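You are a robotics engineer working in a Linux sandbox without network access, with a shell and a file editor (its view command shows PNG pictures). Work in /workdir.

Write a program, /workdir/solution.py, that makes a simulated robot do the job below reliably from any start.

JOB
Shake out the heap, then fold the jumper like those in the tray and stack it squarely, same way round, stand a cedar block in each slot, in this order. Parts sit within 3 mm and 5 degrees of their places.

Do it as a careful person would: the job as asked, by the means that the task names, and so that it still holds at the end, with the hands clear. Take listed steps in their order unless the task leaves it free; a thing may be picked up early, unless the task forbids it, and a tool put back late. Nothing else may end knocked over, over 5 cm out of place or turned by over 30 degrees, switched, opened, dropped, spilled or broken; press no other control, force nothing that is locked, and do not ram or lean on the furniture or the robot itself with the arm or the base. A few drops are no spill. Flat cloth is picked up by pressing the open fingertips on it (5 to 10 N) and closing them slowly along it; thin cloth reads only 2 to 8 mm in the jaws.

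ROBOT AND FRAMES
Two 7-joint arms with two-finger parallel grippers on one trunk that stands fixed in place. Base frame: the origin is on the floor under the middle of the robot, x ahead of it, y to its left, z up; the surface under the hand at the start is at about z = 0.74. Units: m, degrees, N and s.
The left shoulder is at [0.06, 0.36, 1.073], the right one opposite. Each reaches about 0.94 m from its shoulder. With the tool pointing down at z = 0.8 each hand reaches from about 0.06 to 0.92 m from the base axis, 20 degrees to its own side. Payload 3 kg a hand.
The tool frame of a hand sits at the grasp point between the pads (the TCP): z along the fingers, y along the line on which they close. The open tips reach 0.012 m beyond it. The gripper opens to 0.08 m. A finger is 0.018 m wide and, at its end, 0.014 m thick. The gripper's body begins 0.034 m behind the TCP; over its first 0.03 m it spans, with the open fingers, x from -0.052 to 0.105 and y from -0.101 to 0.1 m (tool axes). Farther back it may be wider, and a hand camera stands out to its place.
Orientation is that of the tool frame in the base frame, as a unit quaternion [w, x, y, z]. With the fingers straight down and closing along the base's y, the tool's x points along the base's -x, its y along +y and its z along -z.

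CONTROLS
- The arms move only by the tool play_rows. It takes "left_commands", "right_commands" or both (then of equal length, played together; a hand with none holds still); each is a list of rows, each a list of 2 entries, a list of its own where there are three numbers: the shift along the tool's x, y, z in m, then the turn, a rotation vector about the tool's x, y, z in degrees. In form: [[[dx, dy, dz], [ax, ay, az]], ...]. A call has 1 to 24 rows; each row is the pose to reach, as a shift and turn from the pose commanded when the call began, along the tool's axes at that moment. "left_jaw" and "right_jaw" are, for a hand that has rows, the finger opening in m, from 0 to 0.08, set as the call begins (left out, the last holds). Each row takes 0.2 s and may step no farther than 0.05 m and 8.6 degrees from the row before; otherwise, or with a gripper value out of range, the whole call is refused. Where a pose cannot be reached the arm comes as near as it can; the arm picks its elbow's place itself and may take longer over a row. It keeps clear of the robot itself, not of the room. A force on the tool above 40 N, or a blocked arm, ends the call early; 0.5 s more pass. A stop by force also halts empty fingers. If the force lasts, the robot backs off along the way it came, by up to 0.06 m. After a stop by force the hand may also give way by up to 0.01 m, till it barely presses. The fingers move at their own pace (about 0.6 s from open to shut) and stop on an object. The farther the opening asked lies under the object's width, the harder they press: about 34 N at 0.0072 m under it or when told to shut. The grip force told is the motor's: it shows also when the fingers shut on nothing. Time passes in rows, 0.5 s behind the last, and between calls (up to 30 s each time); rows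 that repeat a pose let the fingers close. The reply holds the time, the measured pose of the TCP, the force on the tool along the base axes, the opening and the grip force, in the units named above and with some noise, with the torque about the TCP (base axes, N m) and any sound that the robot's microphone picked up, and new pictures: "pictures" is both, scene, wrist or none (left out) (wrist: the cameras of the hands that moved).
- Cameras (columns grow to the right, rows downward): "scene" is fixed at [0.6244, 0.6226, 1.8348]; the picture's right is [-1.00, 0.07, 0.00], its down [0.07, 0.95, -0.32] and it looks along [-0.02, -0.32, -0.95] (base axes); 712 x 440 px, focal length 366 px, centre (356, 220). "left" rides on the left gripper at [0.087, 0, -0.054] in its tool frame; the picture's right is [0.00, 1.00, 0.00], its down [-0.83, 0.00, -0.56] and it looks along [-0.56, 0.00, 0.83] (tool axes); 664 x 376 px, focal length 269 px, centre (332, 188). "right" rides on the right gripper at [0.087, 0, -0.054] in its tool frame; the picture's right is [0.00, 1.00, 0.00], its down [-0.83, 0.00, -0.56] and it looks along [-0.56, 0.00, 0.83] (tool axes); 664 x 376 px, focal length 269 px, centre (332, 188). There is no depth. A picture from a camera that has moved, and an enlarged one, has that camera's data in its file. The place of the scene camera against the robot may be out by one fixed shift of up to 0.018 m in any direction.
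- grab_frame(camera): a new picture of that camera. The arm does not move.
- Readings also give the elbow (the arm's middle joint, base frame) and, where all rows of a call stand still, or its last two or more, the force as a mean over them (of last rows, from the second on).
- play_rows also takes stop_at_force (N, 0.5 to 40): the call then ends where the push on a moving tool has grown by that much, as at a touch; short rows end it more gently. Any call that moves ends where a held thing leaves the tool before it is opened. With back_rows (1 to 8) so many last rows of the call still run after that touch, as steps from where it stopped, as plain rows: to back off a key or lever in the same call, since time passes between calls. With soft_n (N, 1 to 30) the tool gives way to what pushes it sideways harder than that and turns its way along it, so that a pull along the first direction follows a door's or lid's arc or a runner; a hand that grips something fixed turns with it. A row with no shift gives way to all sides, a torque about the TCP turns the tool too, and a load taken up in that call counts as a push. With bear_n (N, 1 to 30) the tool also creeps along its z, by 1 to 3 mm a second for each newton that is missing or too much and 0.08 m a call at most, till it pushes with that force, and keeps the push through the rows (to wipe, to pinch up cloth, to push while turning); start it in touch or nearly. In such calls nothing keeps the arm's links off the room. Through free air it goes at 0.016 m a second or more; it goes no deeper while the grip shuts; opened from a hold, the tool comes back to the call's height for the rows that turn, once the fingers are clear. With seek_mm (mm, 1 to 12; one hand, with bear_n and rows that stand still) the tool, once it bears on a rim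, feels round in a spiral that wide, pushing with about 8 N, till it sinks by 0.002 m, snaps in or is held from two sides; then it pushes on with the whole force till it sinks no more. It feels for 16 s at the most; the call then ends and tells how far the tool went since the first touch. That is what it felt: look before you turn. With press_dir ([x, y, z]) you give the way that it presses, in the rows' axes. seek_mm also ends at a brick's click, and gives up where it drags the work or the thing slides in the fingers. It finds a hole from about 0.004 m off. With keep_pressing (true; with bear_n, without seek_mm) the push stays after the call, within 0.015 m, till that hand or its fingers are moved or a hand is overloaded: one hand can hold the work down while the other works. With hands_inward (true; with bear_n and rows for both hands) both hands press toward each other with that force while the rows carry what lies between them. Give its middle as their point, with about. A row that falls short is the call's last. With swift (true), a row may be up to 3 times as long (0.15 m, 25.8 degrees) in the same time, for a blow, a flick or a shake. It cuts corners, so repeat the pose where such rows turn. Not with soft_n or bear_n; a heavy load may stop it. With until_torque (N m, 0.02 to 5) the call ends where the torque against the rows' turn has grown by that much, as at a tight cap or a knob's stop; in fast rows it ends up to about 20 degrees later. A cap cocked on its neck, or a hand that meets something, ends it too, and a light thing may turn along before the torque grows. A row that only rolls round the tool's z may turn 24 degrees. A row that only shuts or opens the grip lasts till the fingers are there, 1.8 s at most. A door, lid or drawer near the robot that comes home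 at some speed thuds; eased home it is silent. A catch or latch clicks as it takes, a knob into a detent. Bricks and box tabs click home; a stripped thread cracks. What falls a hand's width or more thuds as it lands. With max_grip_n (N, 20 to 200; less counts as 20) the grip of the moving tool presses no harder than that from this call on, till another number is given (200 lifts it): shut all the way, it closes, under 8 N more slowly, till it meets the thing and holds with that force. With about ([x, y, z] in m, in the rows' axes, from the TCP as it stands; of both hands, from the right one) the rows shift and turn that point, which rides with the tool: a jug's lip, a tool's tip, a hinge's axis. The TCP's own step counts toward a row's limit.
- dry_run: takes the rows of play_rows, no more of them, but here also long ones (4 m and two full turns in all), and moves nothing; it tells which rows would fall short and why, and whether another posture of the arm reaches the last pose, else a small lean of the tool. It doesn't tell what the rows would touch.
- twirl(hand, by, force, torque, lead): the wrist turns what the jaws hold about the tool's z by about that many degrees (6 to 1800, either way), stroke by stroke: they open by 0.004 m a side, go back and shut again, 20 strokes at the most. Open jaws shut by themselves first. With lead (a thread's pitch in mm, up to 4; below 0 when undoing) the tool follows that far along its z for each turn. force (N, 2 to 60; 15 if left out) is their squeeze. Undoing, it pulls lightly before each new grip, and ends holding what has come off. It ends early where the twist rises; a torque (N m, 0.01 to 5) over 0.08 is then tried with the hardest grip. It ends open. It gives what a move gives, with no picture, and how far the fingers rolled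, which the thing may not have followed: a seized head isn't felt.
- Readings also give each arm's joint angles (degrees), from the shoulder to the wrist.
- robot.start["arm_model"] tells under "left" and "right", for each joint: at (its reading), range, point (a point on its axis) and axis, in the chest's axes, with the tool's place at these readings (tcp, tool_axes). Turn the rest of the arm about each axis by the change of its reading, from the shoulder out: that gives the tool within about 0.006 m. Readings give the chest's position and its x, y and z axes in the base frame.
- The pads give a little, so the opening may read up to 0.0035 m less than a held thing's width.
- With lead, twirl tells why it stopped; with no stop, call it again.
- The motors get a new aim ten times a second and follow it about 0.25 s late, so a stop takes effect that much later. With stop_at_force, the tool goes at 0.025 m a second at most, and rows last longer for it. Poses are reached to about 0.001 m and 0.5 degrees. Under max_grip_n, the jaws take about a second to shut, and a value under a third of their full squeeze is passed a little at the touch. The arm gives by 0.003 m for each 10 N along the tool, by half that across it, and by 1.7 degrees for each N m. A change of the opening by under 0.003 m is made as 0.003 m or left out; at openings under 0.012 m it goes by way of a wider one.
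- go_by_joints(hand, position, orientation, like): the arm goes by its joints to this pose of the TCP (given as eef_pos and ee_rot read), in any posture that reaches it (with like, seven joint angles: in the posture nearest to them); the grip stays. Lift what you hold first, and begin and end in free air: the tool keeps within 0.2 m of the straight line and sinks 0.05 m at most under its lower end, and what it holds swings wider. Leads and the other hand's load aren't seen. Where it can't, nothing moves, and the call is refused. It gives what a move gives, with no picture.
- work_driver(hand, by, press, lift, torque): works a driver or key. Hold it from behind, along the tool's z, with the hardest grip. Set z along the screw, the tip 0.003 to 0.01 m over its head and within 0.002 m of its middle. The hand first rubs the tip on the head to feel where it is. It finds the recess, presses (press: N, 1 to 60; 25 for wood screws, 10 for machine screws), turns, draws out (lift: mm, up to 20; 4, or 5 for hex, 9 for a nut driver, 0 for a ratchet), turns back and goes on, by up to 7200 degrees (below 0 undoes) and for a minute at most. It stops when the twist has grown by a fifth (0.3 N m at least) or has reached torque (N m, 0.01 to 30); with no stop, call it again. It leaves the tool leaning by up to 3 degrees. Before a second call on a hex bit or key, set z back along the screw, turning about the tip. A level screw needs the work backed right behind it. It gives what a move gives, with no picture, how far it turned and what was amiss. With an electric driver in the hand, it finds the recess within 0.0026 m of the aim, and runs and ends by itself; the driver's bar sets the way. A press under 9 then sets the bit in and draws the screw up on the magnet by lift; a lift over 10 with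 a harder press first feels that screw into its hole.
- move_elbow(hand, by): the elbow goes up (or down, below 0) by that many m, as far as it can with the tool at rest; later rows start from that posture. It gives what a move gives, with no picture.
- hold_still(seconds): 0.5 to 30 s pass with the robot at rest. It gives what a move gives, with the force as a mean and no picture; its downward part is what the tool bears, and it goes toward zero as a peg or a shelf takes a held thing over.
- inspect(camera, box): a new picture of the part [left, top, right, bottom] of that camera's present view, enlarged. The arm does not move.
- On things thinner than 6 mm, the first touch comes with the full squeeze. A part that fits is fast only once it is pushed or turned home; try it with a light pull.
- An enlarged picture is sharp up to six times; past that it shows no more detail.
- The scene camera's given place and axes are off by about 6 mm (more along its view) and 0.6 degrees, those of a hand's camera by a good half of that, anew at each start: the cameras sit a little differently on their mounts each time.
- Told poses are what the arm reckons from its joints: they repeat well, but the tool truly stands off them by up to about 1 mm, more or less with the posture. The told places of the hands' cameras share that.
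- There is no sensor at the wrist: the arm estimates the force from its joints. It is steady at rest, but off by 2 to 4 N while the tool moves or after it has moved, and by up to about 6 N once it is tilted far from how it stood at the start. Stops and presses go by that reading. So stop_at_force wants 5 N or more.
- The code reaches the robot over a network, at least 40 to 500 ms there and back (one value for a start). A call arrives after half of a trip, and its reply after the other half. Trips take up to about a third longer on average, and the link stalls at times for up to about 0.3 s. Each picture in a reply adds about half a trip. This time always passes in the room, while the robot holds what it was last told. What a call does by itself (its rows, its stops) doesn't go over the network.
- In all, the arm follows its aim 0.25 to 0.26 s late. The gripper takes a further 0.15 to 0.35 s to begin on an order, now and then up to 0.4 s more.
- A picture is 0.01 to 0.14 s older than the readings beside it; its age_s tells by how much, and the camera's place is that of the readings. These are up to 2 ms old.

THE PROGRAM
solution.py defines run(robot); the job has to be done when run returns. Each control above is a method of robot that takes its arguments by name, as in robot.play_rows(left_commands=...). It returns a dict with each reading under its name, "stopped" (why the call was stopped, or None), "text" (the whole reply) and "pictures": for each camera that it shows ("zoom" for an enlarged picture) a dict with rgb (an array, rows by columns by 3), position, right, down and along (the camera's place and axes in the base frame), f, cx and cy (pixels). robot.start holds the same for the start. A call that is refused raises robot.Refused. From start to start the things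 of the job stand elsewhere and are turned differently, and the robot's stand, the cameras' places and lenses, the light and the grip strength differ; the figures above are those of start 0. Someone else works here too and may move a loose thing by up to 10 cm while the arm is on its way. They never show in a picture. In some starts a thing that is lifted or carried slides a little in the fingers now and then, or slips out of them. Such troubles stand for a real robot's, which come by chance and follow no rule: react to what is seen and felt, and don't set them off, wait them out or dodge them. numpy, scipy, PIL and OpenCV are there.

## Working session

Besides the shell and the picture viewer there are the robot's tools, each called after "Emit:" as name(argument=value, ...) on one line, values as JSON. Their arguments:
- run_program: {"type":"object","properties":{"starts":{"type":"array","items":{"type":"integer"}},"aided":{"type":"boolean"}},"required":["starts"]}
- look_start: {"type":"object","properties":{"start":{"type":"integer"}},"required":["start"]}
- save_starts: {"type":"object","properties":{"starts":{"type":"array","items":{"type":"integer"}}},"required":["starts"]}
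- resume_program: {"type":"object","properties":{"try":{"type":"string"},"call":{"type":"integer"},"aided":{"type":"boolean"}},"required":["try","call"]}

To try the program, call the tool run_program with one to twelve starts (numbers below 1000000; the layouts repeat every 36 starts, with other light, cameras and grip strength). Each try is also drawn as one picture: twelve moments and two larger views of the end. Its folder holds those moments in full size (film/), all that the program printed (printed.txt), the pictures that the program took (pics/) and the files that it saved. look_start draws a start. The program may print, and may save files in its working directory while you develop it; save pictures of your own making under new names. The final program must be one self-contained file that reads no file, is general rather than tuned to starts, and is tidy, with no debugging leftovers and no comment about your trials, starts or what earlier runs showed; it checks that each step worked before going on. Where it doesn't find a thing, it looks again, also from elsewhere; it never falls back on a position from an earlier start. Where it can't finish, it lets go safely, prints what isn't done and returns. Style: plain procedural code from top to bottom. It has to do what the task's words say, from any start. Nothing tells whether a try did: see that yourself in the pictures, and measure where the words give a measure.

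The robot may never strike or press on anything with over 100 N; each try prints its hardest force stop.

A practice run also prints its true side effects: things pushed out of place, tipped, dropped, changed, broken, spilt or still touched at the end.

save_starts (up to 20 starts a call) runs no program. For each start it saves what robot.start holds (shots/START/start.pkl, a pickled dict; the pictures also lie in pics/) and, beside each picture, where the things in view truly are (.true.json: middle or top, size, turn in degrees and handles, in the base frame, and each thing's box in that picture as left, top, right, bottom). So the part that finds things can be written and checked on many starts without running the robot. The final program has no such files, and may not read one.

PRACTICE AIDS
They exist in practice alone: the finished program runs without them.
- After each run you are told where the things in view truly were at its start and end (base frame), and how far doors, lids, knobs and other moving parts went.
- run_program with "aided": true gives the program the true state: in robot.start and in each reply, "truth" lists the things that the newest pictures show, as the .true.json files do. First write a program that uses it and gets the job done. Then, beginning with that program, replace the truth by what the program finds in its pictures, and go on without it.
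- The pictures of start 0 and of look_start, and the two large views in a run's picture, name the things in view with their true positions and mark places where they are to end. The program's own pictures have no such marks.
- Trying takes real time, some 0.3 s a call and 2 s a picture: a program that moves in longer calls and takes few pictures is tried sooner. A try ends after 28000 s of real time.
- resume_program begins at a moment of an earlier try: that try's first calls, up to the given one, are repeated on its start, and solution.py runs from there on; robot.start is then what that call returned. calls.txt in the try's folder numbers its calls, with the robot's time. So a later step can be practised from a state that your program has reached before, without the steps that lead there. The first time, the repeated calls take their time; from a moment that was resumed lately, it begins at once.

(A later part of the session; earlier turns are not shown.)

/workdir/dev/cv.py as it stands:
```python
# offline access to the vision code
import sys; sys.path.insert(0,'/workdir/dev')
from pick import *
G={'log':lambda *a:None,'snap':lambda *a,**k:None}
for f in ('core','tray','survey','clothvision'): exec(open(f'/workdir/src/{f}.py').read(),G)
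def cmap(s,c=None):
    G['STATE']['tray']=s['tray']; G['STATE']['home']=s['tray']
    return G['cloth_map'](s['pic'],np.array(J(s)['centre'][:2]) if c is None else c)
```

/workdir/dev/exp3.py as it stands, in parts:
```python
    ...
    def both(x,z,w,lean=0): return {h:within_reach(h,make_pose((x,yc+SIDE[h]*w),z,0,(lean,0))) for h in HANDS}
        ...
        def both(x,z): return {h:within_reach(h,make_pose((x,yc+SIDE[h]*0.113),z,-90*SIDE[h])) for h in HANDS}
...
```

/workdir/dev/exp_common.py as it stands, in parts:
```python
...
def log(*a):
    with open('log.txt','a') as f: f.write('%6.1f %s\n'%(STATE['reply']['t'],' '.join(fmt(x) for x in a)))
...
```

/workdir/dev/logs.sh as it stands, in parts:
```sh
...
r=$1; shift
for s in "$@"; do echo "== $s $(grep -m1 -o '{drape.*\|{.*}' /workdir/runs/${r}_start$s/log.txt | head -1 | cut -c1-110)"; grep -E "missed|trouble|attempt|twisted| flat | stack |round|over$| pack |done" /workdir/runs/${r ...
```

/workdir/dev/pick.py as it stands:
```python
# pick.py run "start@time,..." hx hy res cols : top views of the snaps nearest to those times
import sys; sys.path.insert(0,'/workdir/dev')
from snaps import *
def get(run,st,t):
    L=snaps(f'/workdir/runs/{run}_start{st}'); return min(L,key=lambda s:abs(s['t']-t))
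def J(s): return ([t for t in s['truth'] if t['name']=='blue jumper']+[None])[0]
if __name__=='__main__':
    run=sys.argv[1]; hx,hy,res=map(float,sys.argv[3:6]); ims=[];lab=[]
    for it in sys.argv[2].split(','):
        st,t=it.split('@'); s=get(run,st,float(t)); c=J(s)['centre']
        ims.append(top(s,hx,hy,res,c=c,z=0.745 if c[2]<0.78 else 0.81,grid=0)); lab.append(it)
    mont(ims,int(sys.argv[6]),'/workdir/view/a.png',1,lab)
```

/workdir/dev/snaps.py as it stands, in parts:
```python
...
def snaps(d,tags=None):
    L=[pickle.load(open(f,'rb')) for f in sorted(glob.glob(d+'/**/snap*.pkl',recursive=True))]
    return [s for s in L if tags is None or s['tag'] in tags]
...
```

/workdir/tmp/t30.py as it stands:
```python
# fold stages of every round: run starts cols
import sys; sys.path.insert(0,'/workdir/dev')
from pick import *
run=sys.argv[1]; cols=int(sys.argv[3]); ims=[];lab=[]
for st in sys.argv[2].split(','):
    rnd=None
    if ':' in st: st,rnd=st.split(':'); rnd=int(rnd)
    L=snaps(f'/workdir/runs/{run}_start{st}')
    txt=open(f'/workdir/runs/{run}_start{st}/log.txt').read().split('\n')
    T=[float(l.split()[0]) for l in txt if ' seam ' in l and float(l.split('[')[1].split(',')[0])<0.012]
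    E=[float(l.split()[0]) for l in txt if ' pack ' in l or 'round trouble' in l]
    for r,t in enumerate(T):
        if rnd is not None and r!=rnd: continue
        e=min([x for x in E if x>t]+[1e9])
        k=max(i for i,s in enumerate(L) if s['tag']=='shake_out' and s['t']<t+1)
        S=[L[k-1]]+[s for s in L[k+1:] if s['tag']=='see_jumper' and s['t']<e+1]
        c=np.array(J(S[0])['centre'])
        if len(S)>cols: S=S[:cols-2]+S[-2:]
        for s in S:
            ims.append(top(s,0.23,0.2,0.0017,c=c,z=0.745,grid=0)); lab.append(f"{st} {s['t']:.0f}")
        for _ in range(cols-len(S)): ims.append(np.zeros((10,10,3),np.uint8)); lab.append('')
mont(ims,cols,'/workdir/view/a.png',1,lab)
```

```bash
cd /workdir && cat tmp/t32.py; python3 tmp/t32.py 019 128,134,142,144,108,109; for s in 128 134 142 144 108 109; do echo "== $s";  grep -E " (strip|pull|pack|pile|side) " runs/019_start$s/log.txt | sed 's/\[{name.*//' | cut -c1-330; done
```

```text
# strip, pack and stack side by side, each turned into its own frame
import sys; sys.path.insert(0,'/workdir/dev')
from cv import *
import re
def arr(l,k=0): return np.array(eval(re.findall(r'\[[^\[\]]*\]',l)[k]))
def view(s,place,hx,hy,res,z,lines=()):
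    P=G['placed'](place,G['grid']((0,0),(hx,hy),z,res))[::-1,::-1]
    im=np.stack([G['sample'](s['pic'],s['pic']['rgb'][...,k],P) for k in range(3)],-1)
    im=np.clip(im*170/np.percentile(im[...,2],85),0,255).astype(np.uint8).copy()
    for v in (-0.092,0,0.092): x=int((hy-v)/res); im[::4,x]=(255,255,0)
    for u in lines: y=int((hx-u)/res); im[y,::4]=(255,255,0)
    return im
run=sys.argv[1]; ims=[];lab=[]
for it in sys.argv[2].split(','):
    st,r=(it.split(':')+['0'])[:2]; r=int(r); d=f'/workdir/runs/{run}_start{st}'; L=snaps(d); txt=open(d+'/log.txt').read().split('\n')
    i=[i for i,l in enumerate(txt) if ' pack ' in l][r]
    last=lambda k:[x for x in txt[:i] if k in x][-1]
    place=arr(last(' flat ')); sl=last(' strip '); strip=np.r_[G['placed'](place,arr(sl)),place[2]+float(sl.split('] ')[1].split()[0])]; length=float(sl.split('] ')[1].split()[1])
    near=lambda t,tag='see_jumper':min((s for s in L if s['tag']==tag),key=lambda s:abs(s['t']-t))
    T=lambda l:float(l.split()[0])
    at=lambda u:np.r_[G['placed'](strip,(u,0)),strip[2]]
    ims+=[view(near(T(sl)),at(length/2),0.19,0.125,0.001,0.748,(0,)),view(near(T(txt[i])),at(0.75*length),0.125,0.125,0.00075,0.756,(-0.092,0.092))]
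    pile=arr(last(' pile ')); ims.append(view(near(T(txt[i])+40,'stack_faults'),pile,0.125,0.125,0.00075,0.818,(-0.092,0.092))); lab+=[it,'pack %.1f'%(arr(txt[i])[2]-strip[2]),'']
mont(ims,6,'/workdir/view/a.png',1,lab)
== 128
 229.3 side [0.1882, 0.2392] 61.9199 0.3300 0.1093 
 275.8 side [0.1911, -0.2326] -58.2234 0.3300 0.0968 
 320.2 strip [-0.0014, -0.0038] 0.7766 0.3638 [158.0, 164.0, 166.0, 170.0, 172.0, 172.0, 174.0, 178.0, 178.0, 180.0, 182.0, 184.0, 186.0, 184.0, 182.0, 182.0, 180.0, 178.0, 176.0, 174.0]
 337.8 pull [0.0, 0.0] [[0.4522, 0.2027, 0.76, -90.5526, -0.1447, -14.9993], [0.7591, 0.1998, 0.77, -90.5526, -0.1447, -14.9993], [0.4509, 0.0685, 0.76, 89.4474, 0.1447, 14.9993], [0.7545, 0.0656, 0.77, 89.4474, 3.9815, 17.3506]]
 353.3 pile [0.3566, -0.4562, 0.0] 
 359.7 pack [0.7015, 0.1302, -0.0] [0.174, 0.2] 0.9240 
== 134
 130.9 side [0.2259, 0.2343] 66.0635 0.3300 0.0941 
 175.2 side [0.1428, -0.232] -91.3513 0.3300 0.0821 
 197.6 strip [-0.0017, -0.0035] 0.9593 0.3575 [167.0, 167.0, 167.0, 168.0, 168.0, 169.0, 170.0, 172.0, 173.0, 174.0, 176.0, 174.0, 175.0, 175.0, 174.0, 173.0, 172.0, 171.0, 165.0, 161.0]
 215.1 pull [-0.04, -0.0] [[0.446, 0.2155, 0.76, -82.9583, 1.8389, -14.8869], [0.7392, 0.2517, 0.77, -82.9583, 1.8389, -14.8869], [0.4599, 0.082, 0.76, 97.0417, -1.8389, 14.8869], [0.7464, 0.1174, 0.77, 97.0417, 9.6551, 22.8799]]
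 230.2 pile [0.4049, -0.2566, 0.0] 
 236.0 pack [0.6936, 0.1769, 3.5763] [0.1751, 0.1834] 0.9298 
== 142
 141.3 side [0.2184, 0.2382] 62.2846 0.3300 0.0797 
 181.9 side [0.1157, -0.1967] -92.4896 0.3200 0.0836 
 202.2 strip [0.0003, -0.0096] 1.4340 0.3562 [174.0, 175.0, 175.0, 173.0, 172.0, 172.0, 175.0, 174.0, 177.0, 176.0, 175.0, 177.0, 176.0, 178.0, 178.0, 177.0, 178.0, 173.0, 168.0, 165.0]
 220.8 pull [-0.08, -0.0] [[0.4014, 0.2913, 0.76, -84.0842, 1.546, -14.9201], [0.699, 0.3221, 0.77, -84.0842, 1.546, -14.9201], [0.4152, 0.1578, 0.76, 95.9158, -1.546, 14.9201], [0.701, 0.1874, 0.7744, 95.9158, 10.2409, 24.9859]]
 237.6 pile [0.4071, -0.1601, 1.5911] 
 244.4 pack [0.6468, 0.2402, 4.7636] [0.1737, 0.1877] 0.9513 
== 144
 141.3 side [0.1776, 0.2013] 55.7378 0.3200 0.1161 
 193.0 side [0.1507, -0.1616] -56.8065 0.3300 0.1115 
 227.2 strip [0.0135, 0.0007] -1.6503 0.3243 [163.0, 166.0, 170.0, 173.0, 175.0, 177.0, 179.0, 181.0, 185.0, 186.0, 187.0, 187.0, 188.0, 187.0, 182.0, 180.0, 175.0, 167.0]
 245.8 pull [-0.12, -0.0] [[0.3936, 0.3998, 0.76, -94.4372, -1.1605, -14.955], [0.6601, 0.3791, 0.77, -94.4372, -1.1605, -14.955], [0.3832, 0.266, 0.76, 85.5628, 1.1605, 14.955], [0.6439, 0.2458, 0.77, 85.5628, 9.1411, 23.2351]]
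 266.2 pile [0.4069, -0.0582, 0.0] 
 272.3 pack [0.616, 0.3077, -7.125] [0.1779, 0.1967] 0.8575 
== 108
 140.1 side [0.2208, 0.2561] 61.8717 0.2900 0.0961 
 190.9 side [0.1345, -0.1346] -71.8040 0.3300 0.0946 
 224.6 strip [-0.0004, 0.018] -4.0067 0.3615 [142.0, 146.0, 150.0, 154.0, 160.0, 166.0, 170.0, 176.0, 182.0, 184.0, 188.0, 190.0, 192.0, 192.0, 192.0, 192.0, 190.0, 186.0, 182.0, 182.0]
 251.6 strip [-0.0007, 0.0157] -3.3988 0.3614 [140.0, 148.0, 152.0, 156.0, 164.0, 168.0, 174.0, 180.0, 184.0, 186.0, 190.0, 192.0, 192.0, 192.0, 192.0, 190.0, 188.0, 186.0, 178.0, 176.0]
 282.7 strip [-0.0019, 0.0145] -2.6089 0.3569 [140.0, 148.0, 154.0, 160.0, 164.0, 170.0, 176.0, 182.0, 186.0, 188.0, 190.0, 194.0, 194.0, 192.0, 194.0, 192.0, 188.0, 186.0, 180.0, 178.0]
 310.8 strip [-0.0044, 0.0106] -1.3326 0.3551 [138.0, 145.0, 150.0, 160.0, 166.0, 172.0, 178.0, 184.0, 186.0, 190.0, 192.0, 193.0, 194.0, 193.0, 193.0, 192.0, 188.0, 184.0, 184.0, 181.0]
 324.4 pull [-0.12, 0.0] [[0.3893, 0.3559, 0.76, -87.71, 0.5994, -14.988], [0.6571, 0.3666, 0.77, -87.71, 0.5994, -14.988], [0.3886, 0.2215, 0.76, 92.29, -0.5994, 14.988], [0.6597, 0.2324, 0.7725, 92.29, 9.0047, 24.4755]]
 340.6 pile [0.4069, -0.0573, 0.7345] 
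 347.4 pack [0.613, 0.3119, 7.7652] [0.1789, 0.202] 0.9317 
== 109
 123.3 side [0.2078, 0.2588] 72.7933 0.3300 0.0941 
 168.4 side [0.0997, -0.2219] -100.3464 0.3300 0.0897 
 190.4 strip [-0.0035, 0.0034] -0.5763 0.3656 [177.0, 179.0, 180.0, 177.0, 178.0, 179.0, 181.0, 181.0, 183.0, 182.0, 185.0, 185.0, 185.0, 187.0, 187.0, 183.0, 181.0, 177.0, 177.0, 174.0, 170.0]
 208.1 pull [0.0, 0.0] [[0.4823, 0.1608, 0.76, -82.7513, 1.8926, -14.8801], [0.7884, 0.1997, 0.77, -82.7513, 1.8926, -14.8801], [0.4992, 0.0277, 0.76, 97.2487, -1.8926, 14.8801], [0.7877, 0.0644, 0.7746, 97.2487, 13.6565, 23.9479]]
 223.7 pile [0.457, -0.4101, 0.7848] 
 230.2 pack [0.7333, 0.1246, 6.009] [0.1769, 0.1989] 0.9373 
```

View /workdir/view/a.png

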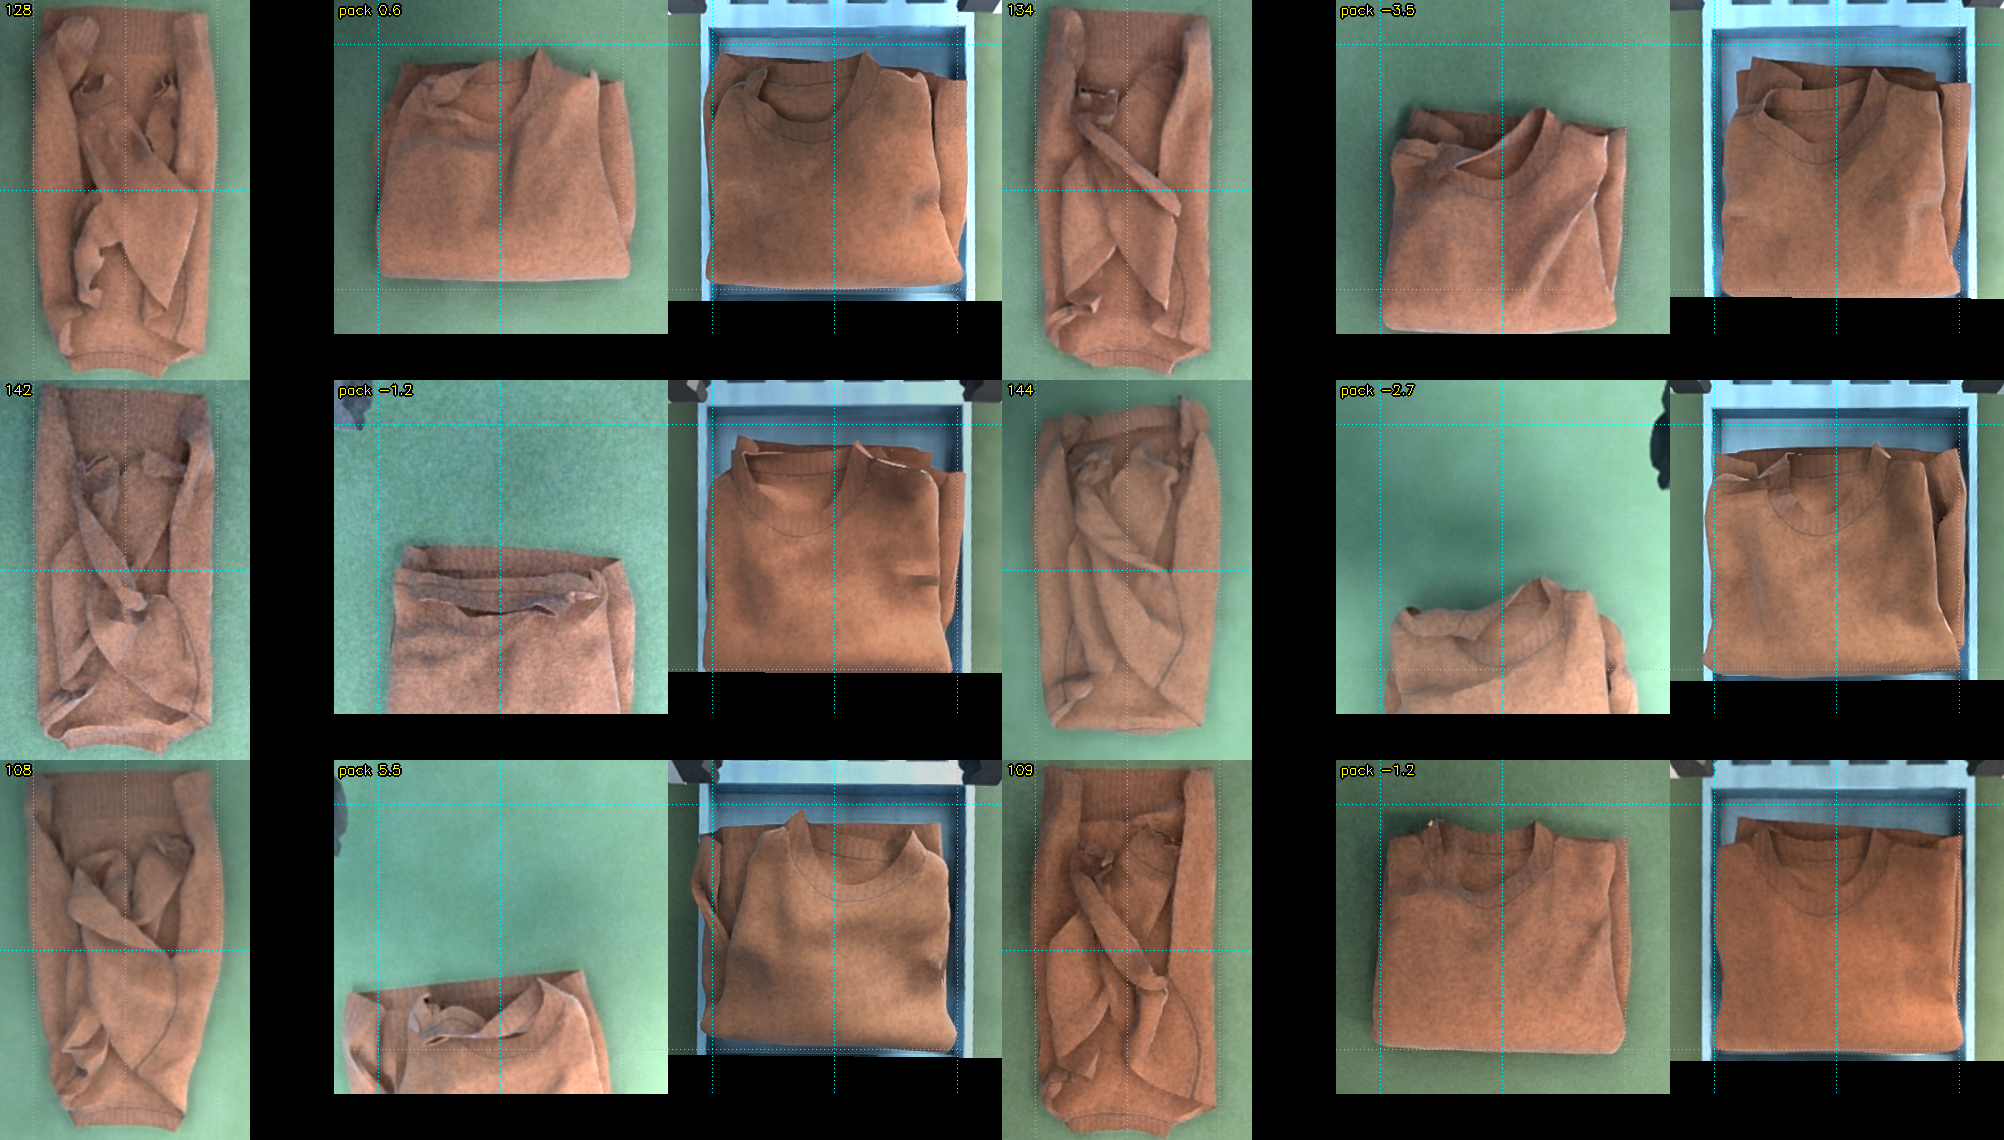

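```bash
cd /workdir && for r in 017 018 019; do echo "== $r"; for d in runs/${r}_start*; do echo -n "$(basename $d) "; grep -E " stack " $d/log.txt | head -1 | sed 's/\[{name.*//' | cut -c1-120 | tr '\n' ' '; grep -E " strip " $d/log.txt | head -1 | sed 's/.*\] \([-0-9.]* [0-9.]*\) \[/\1 [/' | cut -c1-60; done; done; python3 tmp/t31.py 019; python3 tmp/t30.py 019 108,128,144,134 5
```

```text
== 017
017_start39  271.4 stack 0.0698 0.0170 -0.0260 0.0131 [-0.0020, 0.0000, 0.0040, -0.0000]  2.3593 0.3508 [165.0, 169.0, 170.0, 169.0, 169.0, 170.0, 170
017_start40  276.2 stack 0.0414 0.0070 -0.0070 0.0107 [-0.0020, -0.0040, -0.0020, 0.0120]  -0.3029 0.3634 [172.0, 176.0, 175.0, 176.0, 176.0, 175.0, 18
017_start42  267.0 stack 0.0231 0.0130 -0.0110 0.0089 [-0.0040, -0.0040, 0.0020, 0.0020]  0.0677 0.3638 [166.0, 168.0, 168.0, 166.0, 170.0, 170.0, 170
017_start43  373.7 stack 0.0139 0.0200 -0.0080 0.0160 [-0.0036, -0.0031, 0.0066, 0.0076]  1.0426 0.3475 [155.0, 157.0, 158.0, 156.0, 158.0, 162.0, 167
017_start48  484.7 stack 0.0256 0.0090 -0.0010 0.0153 [-0.0020, -0.0040, 0.0060, 0.0120]  1.9261 0.3635 [163.0, 167.0, 169.0, 169.0, 167.0, 169.0, 170
017_start54  410.7 stack -0.0063 0.0120 -0.0060 0.0332 [0.0072, -0.0028, 0.0189, 0.0229]  -0.3567 0.3644 [160.0, 166.0, 170.0, 172.0, 170.0, 170.0, 16
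017_start55  452.0 stack -0.0030 -0.0310 -0.0350 0.0162 [-0.0040, -0.0020, 0.0020, 0.0160]  0.8736 0.3497 [180.0, 184.0, 186.0, 188.0, 186.0, 186.0, 186
017_start56  353.7 stack 0.0522 0.0100 -0.0200 0.0130 [0.0040, 0.0040, -0.0020, 0.0040]  1.3318 0.3571 [154.0, 156.0, 158.0, 162.0, 168.0, 172.0, 174
017_start59  307.2 stack 0.0491 0.0160 -0.0110 0.0123 [-0.0035, 0.0087, 0.0165, 0.0203]  -2.5512 0.3580 [186.0, 188.0, 192.0, 192.0, 194.0, 192.0, 19
017_start61  311.0 stack 0.0077 0.0180 0.0060 0.0181 [-0.0020, 0.0040, 0.0020, -0.0020]  -1.6308 0.3654 [181.0, 178.0, 175.0, 177.0, 177.0, 175.0, 17
017_start67  269.2 stack 0.0232 0.0190 -0.0040 0.0150 [-0.0040, 0.0000, 0.0080, 0.0200]  0.6153 0.3654 [160.0, 162.0, 162.0, 164.0, 166.0, 168.0, 170
017_start69  335.2 stack 0.0485 0.0240 -0.0110 0.0104 [-0.0040, 0.0060, 0.0120, 0.0100]  -4.8178 0.3525 [156.0, 162.0, 170.0, 178.0, 182.0, 186.0, 18
== 018
018_start100  314.4 stack 0.0468 0.0160 0.0170 0.0148 [0.0028, -0.0011, 0.0074, 0.0059]  -2.8501 0.3571 [176.0, 180.0, 182.0, 184.0, 184.0, 184.0, 18
018_start102  451.4 stack 0.0669 0.0330 0.0040 0.0158 [-0.0021, -0.0048, 0.0104, 0.0167]  -1.4205 0.3588 [171.0, 173.0, 177.0, 173.0, 173.0, 174.0, 17
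018_start106  375.5 stack 0.0589 0.0260 0.0090 0.0122 [-0.002, 0.004, 0.006, 0.002]  -0.0871 0.3661 [176.0, 176.0, 178.0, 178.0, 178.0, 182.0, 18
018_start72 -3.3943 0.3654 [176.0, 184.0, 186.0, 188.0, 186.0, 186.0, 18
018_start73  310.5 stack 0.0650 0.0290 0.0040 0.0144 [-0.002, -0.002, 0.006, 0.004]  -1.9846 0.3590 [184.0, 186.0, 188.0, 188.0, 188.0, 188.0, 18
018_start74  385.3 stack 0.0725 0.0210 -0.0090 0.0111 [-0.004, -0.002, 0.002, -0.002]  2.0003 0.3644 [170.0, 178.0, 180.0, 181.0, 178.0, 178.0, 180
018_start77  393.5 stack 0.0461 0.0160 -0.0140 0.0100 [-0.004, -0.002, 0.004, -0.002]  -0.2094 0.3580 [175.0, 176.0, 174.0, 173.0, 172.0, 170.0, 17
018_start85  427.6 stack 0.0826 0.0200 0.0120 0.0102 [-0.004, 0.0, 0.006, 0.004]  -2.1038 0.3623 [172.0, 176.0, 182.0, 185.0, 189.0, 193.0, 19
018_start87  479.2 stack 0.0681 0.0260 0.0070 0.0118 [-0.0035, -0.003, 0.0049, 0.0146]  -2.4225 0.3609 [177.0, 181.0, 180.0, 181.0, 181.0, 181.0, 18
018_start90  675.0 stack 0.0637 0.0140 0.0140 0.0161 [0.0178, 0.0068, 0.0035, 0.0034]  -0.4673 0.3556 [162.0, 166.0, 170.0, 171.0, 172.0, 176.0, 17
018_start92  322.9 stack 0.0472 0.0090 -0.0120 0.0149 [-0.002, 0.008, -0.0, -0.002]  -3.4138 0.3657 [174.0, 180.0, 182.0, 184.0, 186.0, 186.0, 18
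018_start93  560.1 stack 0.0590 0.0100 -0.0130 0.0118 [0.0044, 0.0187, 0.0026, 0.0137]  -2.7957 0.3375 [174.0, 174.0, 177.0, 181.0, 183.0, 184.0, 18
== 019
019_start108  397.8 stack 0.0297 0.0060 0.0120 0.0134 [-0.0017, 0.0194, -0.0014, -0.0014]  -4.0067 0.3615 [142.0, 146.0, 150.0, 154.0, 160.0, 166.0, 17
019_start109  277.3 stack 0.0365 0.0160 -0.0110 0.0079 [-0.0022, -0.0029, 0.0007, 0.0067]  -0.5763 0.3656 [177.0, 179.0, 180.0, 177.0, 178.0, 179.0, 18
019_start110  375.1 stack 0.0866 0.0190 -0.0140 0.0107 [-0.002, 0.002, 0.004, 0.0053]  0.4685 0.3605 [172.0, 172.0, 174.0, 176.0, 174.0, 173.0, 176
019_start113  358.1 stack 0.0467 0.0090 -0.0100 0.0107 [-0.0034, -0.0049, 0.0007, 0.0016]  1.3633 0.3685 [160.0, 164.0, 164.0, 166.0, 166.0, 170.0, 171
019_start121  456.6 stack 0.0230 -0.0200 -0.0050 0.0124 [-0.002, -0.002, -0.0, 0.002]  -1.8229 0.3628 [165.0, 167.0, 167.0, 168.0, 169.0, 169.0, 16
019_start126  322.4 stack 0.0489 0.0240 -0.0050 0.0136 [-0.004, 0.002, 0.01, 0.006]  -1.9485 0.3614 [176.0, 180.0, 180.0, 180.0, 180.0, 182.0, 18
019_start128  412.6 stack 0.0552 -0.0080 -0.0230 0.0099 [-0.002, 0.01, -0.002, 0.014]  0.7766 0.3638 [158.0, 164.0, 166.0, 170.0, 172.0, 172.0, 174
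019_start129 019_start134  285.0 stack 0.0498 -0.0340 -0.0060 0.0109 [-0.002, -0.004, 0.004, 0.012]  0.9593 0.3575 [167.0, 167.0, 167.0, 168.0, 168.0, 169.0, 170
019_start136 019_start142  295.2 stack 0.0356 0.0170 -0.0240 0.0125 [-0.0021, 0.0022, 0.001, 0.0128]  1.4340 0.3562 [174.0, 175.0, 175.0, 173.0, 172.0, 172.0, 175
019_start144  329.7 stack 0.0483 0.0170 -0.0140 0.0114 [-0.004, 0.006, 0.002, 0.008]  -1.6503 0.3243 [163.0, 166.0, 170.0, 173.0, 175.0, 177.0, 17
19_start108 117 neck [4, 14] -> [4, 21] sh [[53, -133], [52, 167]] hem [360, 355, 353] | L  87  89  90  90  92  95  95  92  91 | R  51  57  66  77  90  96  99  94  90
19_start108 117 neck [4, 14] -> [2, 22] sh [[53, -133], [52, 167]] hem [360, 355, 353] | L  83  86  90  91  93  96  96  91  89 | R  49  56  68  79  92  94  97  92  88
19_start108 117 neck [4, 14] -> [0, 21] sh [[53, -133], [52, 167]] hem [360, 355, 353] | L  80  87  89  91  94  98  98  96  92 | R  50  57  67  80  91  95  96  90  87
19_start108 117 neck [4, 14] -> [-2, 17] sh [[53, -133], [52, 167]] hem [360, 355, 353] | L  80  84  87  93  96 100  99  96  96 | R  52  59  69  82  91  93  94  87  83
19_start109 107 neck [0, 3] -> [-1, 11] sh [[46, -139], [48, 157]] hem [363, 362, 360] | L  91  92  92  92  97  97  96  86  85 | R  87  88  88  87  86  86  90  90  89
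19_start110 193 neck [-2, 5] -> [0, -5] sh [[42, -151], [77, 147]] hem [363, 359, 356] | L  77  78  81  82  86  91  89  83  82 | R  93  94  93  91  92  92  94  93  91
19_start113 172 neck [6, 7] -> [5, -2] sh [[48, -151], [82, 145]] hem [365, 364, 363] | L  67  71  74  80  83  85  85  82  80 | R  91  91  92  90  93  93  92  86  78
19_start121 264 neck [0, 9] -> [-1, 16] sh [[38, -141], [52, 169]] hem [357, 353, 350] | L  82  85  86  86  84  86  86  80  74 | R  77  79  82  83  88  91  93  89  84
19_start126 103 neck [-8, 4] -> [-4, 6] sh [[43, -150], [43, 156]] hem [370, 366, 359] | L  83  91  92  94  94  95  92  84  76 | R  86  86  88  88  89  91  94  95  93
19_start128 207 neck [-1, 9] -> [0, 2] sh [[39, -146], [62, 141]] hem [364, 362, 354] | L  69  76  80  85  88  91  90  90  88 | R  85  86  86  87  90  91  92  89  84
19_start134 109 neck [-11, 3] -> [-7, -1] sh [[37, -153], [46, 154]] hem [357, 358, 350] | L  79  81  81  85  89  92  88  85  80 | R  87  87  86  85  83  84  85  82  82
19_start142 118 neck [-4, 4] -> [-4, 4] sh [[51, -137], [43, 159]] hem [355, 357, 352] | L  76  78  78  81  84  83  85  85  81 | R  95  95  95  92  92  90  92  89  84
19_start144 117 neck [18, -7] -> [13, -13] sh [[51, -157], [42, 148]] hem [324, 324, 333] | L  79  82  83  85  86  89  87  81  74 | R  78  81  85  91  96  98 100  93  90
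```

View /workdir/view/a.png

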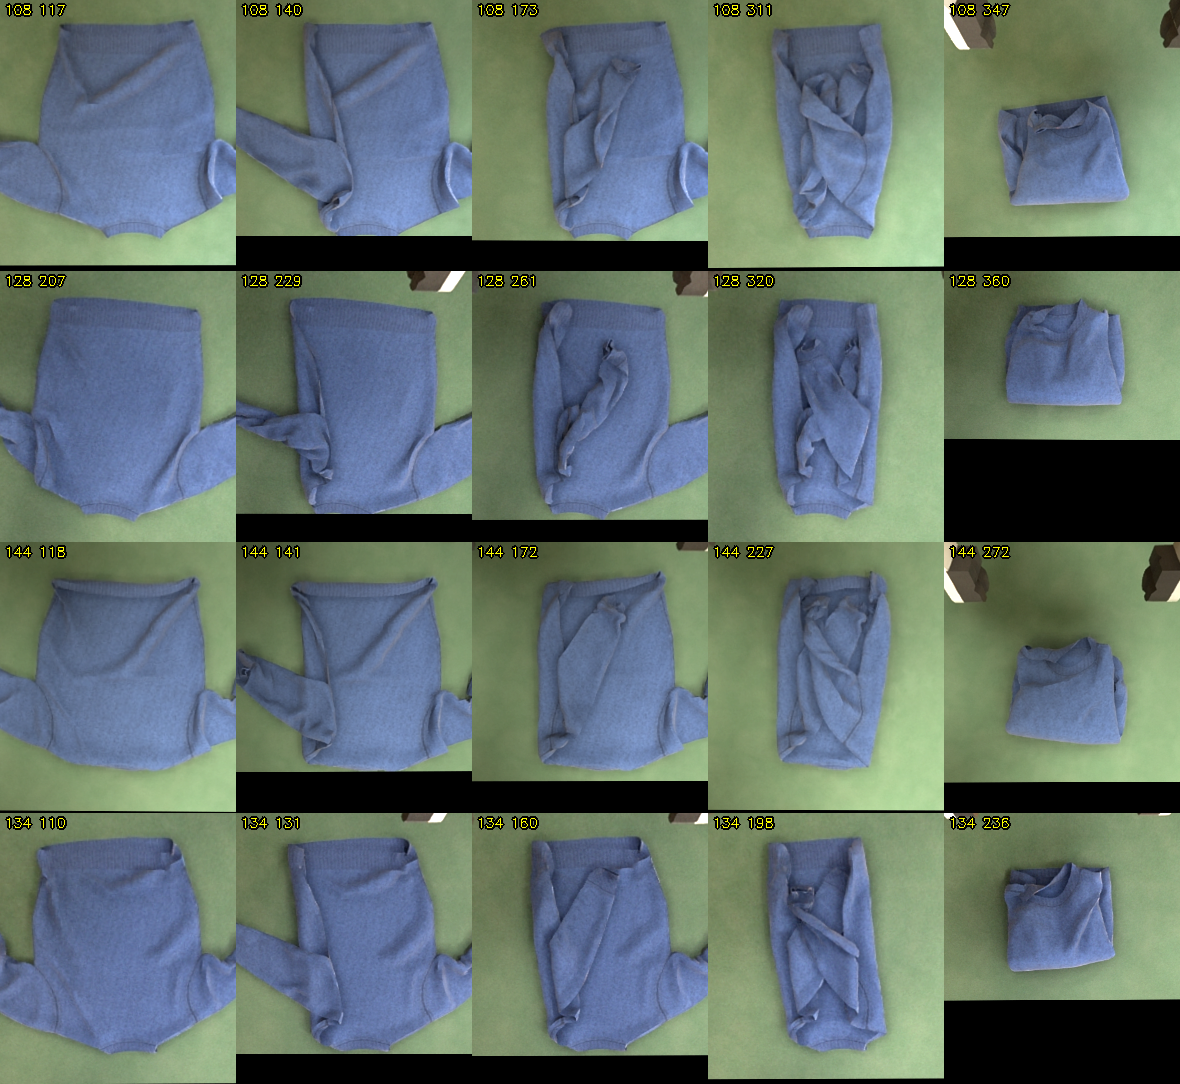

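```bash
cd /workdir && cat tmp/t31.py | head -30; grep " pack " runs/019_start128/log.txt | cut -c1-1500; cat dev/cv.py
```

```text
# per round: fitted place vs true neck/shoulders; strip edges left/right about the true axis; stage by stage
import sys; sys.path.insert(0,'/workdir/dev')
from cv import *
import re
own=G['own']
def arr(l,k=0): return np.array(eval(re.findall(r'\[[^\[\]]*\]',l)[k]))
US=(0.03,0.05,0.08,0.12,0.16,0.2,0.25,0.3,0.33)
for run in sys.argv[1:]:
  for d in sorted(glob.glob(f'/workdir/runs/{run}_start*')):
    L=snaps(d); txt=open(d+'/log.txt').read().split('\n')
    for i,l in enumerate(txt):
        if ' strip ' not in l: continue
        t=float(l.split()[0]); fl=[x for x in txt[:i] if ' flat ' in x][-1]; place=arr(fl); tf=float(fl.split()[0])
        s0=min((s for s in L if s['tag']=='see_jumper'),key=lambda s:abs(s['t']-tf)); s1=min((s for s in L if s['tag']=='see_jumper'),key=lambda s:abs(s['t']-t))
        j0,j1=J(s0),J(s1)
        mm=lambda p:np.rint(1000*own(place,np.array(p))).astype(int).tolist()
        c=cmap(s1); c0=cmap(s0)
        e=lambda c,side:' '.join('%3d'%round(1000*G['edge_at'](c,place,side,u)) for u in US)
        P=own(place,G['covered'](c0)); hemu=[int(1000*P[abs(P[:,1]-v)<0.005,0].max()) for v in (0.09,0,-0.09)]
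        print(d[-11:],int(tf),'neck',mm(j0['neck']),'->',mm(j1['neck']),'sh',mm(j0['own_corners'][2:]),'hem',hemu,'| L',e(c,1),'| R',e(c,-1))
 359.7 pack [0.7015, 0.1302, -0.0] [0.174, 0.2] 0.9240 [{name: blue jumper, centre: [0.6820, 0.1270, 0.7560], corners: [[0.6210, 0.2230, 0.7580], [0.6200, 0.0380, 0.7500], [0.7730, 0.0400, 0.7450], [0.7880, 0.2130, 0.7450]], top_z: 0.7870, own_corners: [[0.7080, 0.0870, 0.7520], [0.7180, 0.1510, 0.7510], [0.7540, 0.1160, 0.7470], [0.6950, 0.1780, 0.7570]], lies_open: 0.2300, neck: [0.7880, 0.1390, 0.7490]}]
# offline access to the vision code
import sys; sys.path.insert(0,'/workdir/dev')
from pick import *
G={'log':lambda *a:None,'snap':lambda *a,**k:None}
for f in ('core','tray','survey','clothvision'): exec(open(f'/workdir/src/{f}.py').read(),G)
def cmap(s,c=None):
    G['STATE']['tray']=s['tray']; G['STATE']['home']=s['tray']
    return G['cloth_map'](s['pic'],np.array(J(s)['centre'][:2]) if c is None else c)
```

```bash
cd /workdir && cat > tmp/t40.py <<'EOF'
# true neck offset stage by stage
import sys; sys.path.insert(0,'/workdir/dev')
from cv import *
import re
own=G['own']
def arr(l,k=0): return np.array(eval(re.findall(r'\[[^\[\]]*\]',l)[k]))
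def key(l,k,n=0):
    m=re.findall(k+r': (\[\[.*?\]\]|\[[^\[\]]*\])',l); return np.array(eval(m[n])) if m else None
rows=[]
for run in sys.argv[1:]:
  for d in sorted(glob.glob(f'/workdir/runs/{run}_start*')):
    L=snaps(d); txt=open(d+'/log.txt').read().split('\n')
    for i,l in enumerate(txt):
        if ' stack ' not in l: continue
        last=lambda k:[x for x in txt[:i] if k in x][-1]
        T=lambda l:float(l.split()[0])
        near=lambda t:min((s for s in L if s['tag']=='see_jumper'),key=lambda s:abs(s['t']-t))
        place=arr(last(' flat ')); sl=last(' strip '); strip=np.r_[G['placed'](place,arr(sl)),place[2]+float(sl.split('] ')[1].split()[0])]
        pl=last(' pack '); pack=arr(pl); s=near(T(pl)); c=cmap(s); sq=G['square_on_fold'](c,pack[2]); both=(pack+sq)/2
        pile=arr(last(' pile '))
        mm=lambda f,p:np.rint(1000*own(f,np.array(p))).astype(int)
        n0=mm(place,J(near(T(last(' flat '))))['neck']); n1=mm(strip,J(near(T(sl)))['neck']); n2=mm(both,J(s)['neck']); n2s=mm(strip,J(s)['neck']); n3=mm(pile,key(l,'neck'))
        cs=key(l,'corners'); cc=mm(pile,cs)
        print(d[-11:],'flat',n0[1],'strip',n1[1],'pack(strip fr)',n2s[1],'packmid',mm(strip,both[:2])[1],'turn box %.1f sq %.1f'%(pack[2]-strip[2],sq[2]-strip[2]),'pack',n2,'stack',n3,'corners',cc.tolist())
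        rows.append((n0[1],n1[1],n2s[1],n2[1],n3[1],pack[2]-strip[2],sq[2]-strip[2]))
rows=np.array(rows); print(rows.mean(0).round(1),rows.std(0).round(1)); print(np.corrcoef(rows.T).round(2))
EOF
python3 tmp/t40.py 018 019
```

```text
18_start100 flat -2 strip -15 pack(strip fr) -8 packmid 9 turn box 8.4 sq 7.8 pack [ 76 -28] stack [ 68 -21] corners [[-91, 88], [-97, -92], [71, -94], [74, 79]]
18_start102 flat 2 strip -1 pack(strip fr) 1 packmid 4 turn box 1.4 sq 1.4 pack [35 -4] stack [51 -1] corners [[-103, -88], [69, -109], [86, 75], [-97, 85]]
18_start106 flat -14 strip -15 pack(strip fr) -16 packmid 3 turn box 3.5 sq -1.5 pack [ 77 -20] stack [ 57 -21] corners [[-81, 92], [-85, -95], [77, -86], [97, 77]]
018_start73 flat 0 strip -5 pack(strip fr) -9 packmid 3 turn box -2.1 sq -2.1 pack [ 76 -10] stack [ 62 -10] corners [[-95, 89], [-95, -97], [85, -78], [77, 87]]
018_start74 flat 3 strip 3 pack(strip fr) 3 packmid 3 turn box 0.3 sq -3.4 pack [85  3] stack [67  7] corners [[-89, 90], [-88, -91], [79, -86], [82, 94]]
018_start77 flat 8 strip 10 pack(strip fr) 10 packmid -1 turn box -4.1 sq -2.1 pack [88 16] stack [67 15] corners [[-93, 88], [-89, -84], [78, -73], [75, 91]]
018_start85 flat 3 strip -3 pack(strip fr) -3 packmid -1 turn box -4.5 sq -4.6 pack [72  4] stack [54 -7] corners [[-95, 86], [-100, -87], [70, -93], [72, 86]]
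018_start87 flat 2 strip -5 pack(strip fr) -6 packmid 2 turn box -0.3 sq -1.9 pack [80 -6] stack [ 60 -13] corners [[-100, -83], [75, -108], [84, 81], [-93, 92]]
018_start90 flat 0 strip -6 pack(strip fr) -6 packmid 2 turn box 3.7 sq 3.6 pack [ 41 -11] stack [ 71 -11] corners [[-91, 98], [-93, -90], [77, -82], [76, 84]]
018_start92 flat 13 strip 7 pack(strip fr) 3 packmid 1 turn box 1.0 sq 1.1 pack [50  1] stack [76 11] corners [[-86, 98], [-88, -87], [76, -83], [81, 98]]
018_start93 flat 5 strip 9 pack(strip fr) 15 packmid 3 turn box 3.2 sq 4.4 pack [46  9] stack [61 11] corners [[-82, 100], [-93, -81], [81, -87], [92, 99]]
19_start108 flat 14 strip 7 pack(strip fr) 14 packmid 12 turn box 5.5 sq 0.1 pack [49  0] stack [ 70 -15] corners [[-80, 96], [-93, -87], [80, -85], [77, 110]]
19_start109 flat 3 strip 8 pack(strip fr) 14 packmid 0 turn box -1.2 sq -1.6 pack [81 16] stack [68 14] corners [[-91, -88], [71, -98], [88, 78], [-85, 92]]
19_start110 flat 5 strip 1 pack(strip fr) 4 packmid 0 turn box 1.7 sq 3.3 pack [77  0] stack [54 12] corners [[-96, 90], [-84, -95], [74, -95], [71, 86]]
19_start113 flat 7 strip 8 pack(strip fr) 5 packmid 2 turn box 1.6 sq 0.1 pack [65  3] stack [74  8] corners [[-81, 92], [-88, -91], [78, -91], [89, 79]]
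19_start121 flat 9 strip 12 pack(strip fr) 6 packmid -4 turn box -0.1 sq -0.6 pack [78 11] stack [65  5] corners [[-91, -89], [67, -80], [85, 79], [-90, 84]]
19_start126 flat 4 strip 0 pack(strip fr) -2 packmid 4 turn box -1.4 sq -2.6 pack [77 -3] stack [61  3] corners [[-97, 88], [-103, -94], [61, -93], [59, 90]]
19_start128 flat 9 strip 6 pack(strip fr) 7 packmid -3 turn box 0.6 sq -0.3 pack [85 10] stack [81 15] corners [[-84, 92], [-84, -93], [68, -107], [92, 90]]
19_start134 flat 3 strip 3 pack(strip fr) 1 packmid 0 turn box -3.5 sq 0.0 pack [55  2] stack [62 10] corners [[-92, -90], [66, -106], [89, 66], [-88, 81]]
19_start142 flat 4 strip 14 pack(strip fr) 16 packmid -8 turn box -1.2 sq 0.8 pack [33 24] stack [74 21] corners [[-96, -80], [54, -104], [89, 74], [-86, 102]]
19_start144 flat -7 strip -13 pack(strip fr) -9 packmid -7 turn box -2.7 sq -1.6 pack [75  1] stack [73  8] corners [[-86, 101], [-88, -90], [78, -93], [74, 96]]
[3.4 1.2 1.9 0.9 2.  0.5 0. ] [ 6.1  8.4  8.8 11.7 12.4  3.1  2.8]
[[ 1.    0.8   0.73  0.54  0.43 -0.05  0.02]
 [ 0.8   1.    0.91  0.85  0.72 -0.25 -0.11]
 [ 0.73  0.91  1.    0.81  0.67 -0.06  0.08]
 [ 0.54  0.85  0.81  1.    0.85 -0.56 -0.33]
 [ 0.43  0.72  0.67  0.85  1.   -0.5  -0.12]
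 [-0.05 -0.25 -0.06 -0.56 -0.5   1.    0.75]
 [ 0.02 -0.11  0.08 -0.33 -0.12  0.75  1.  ]]
```

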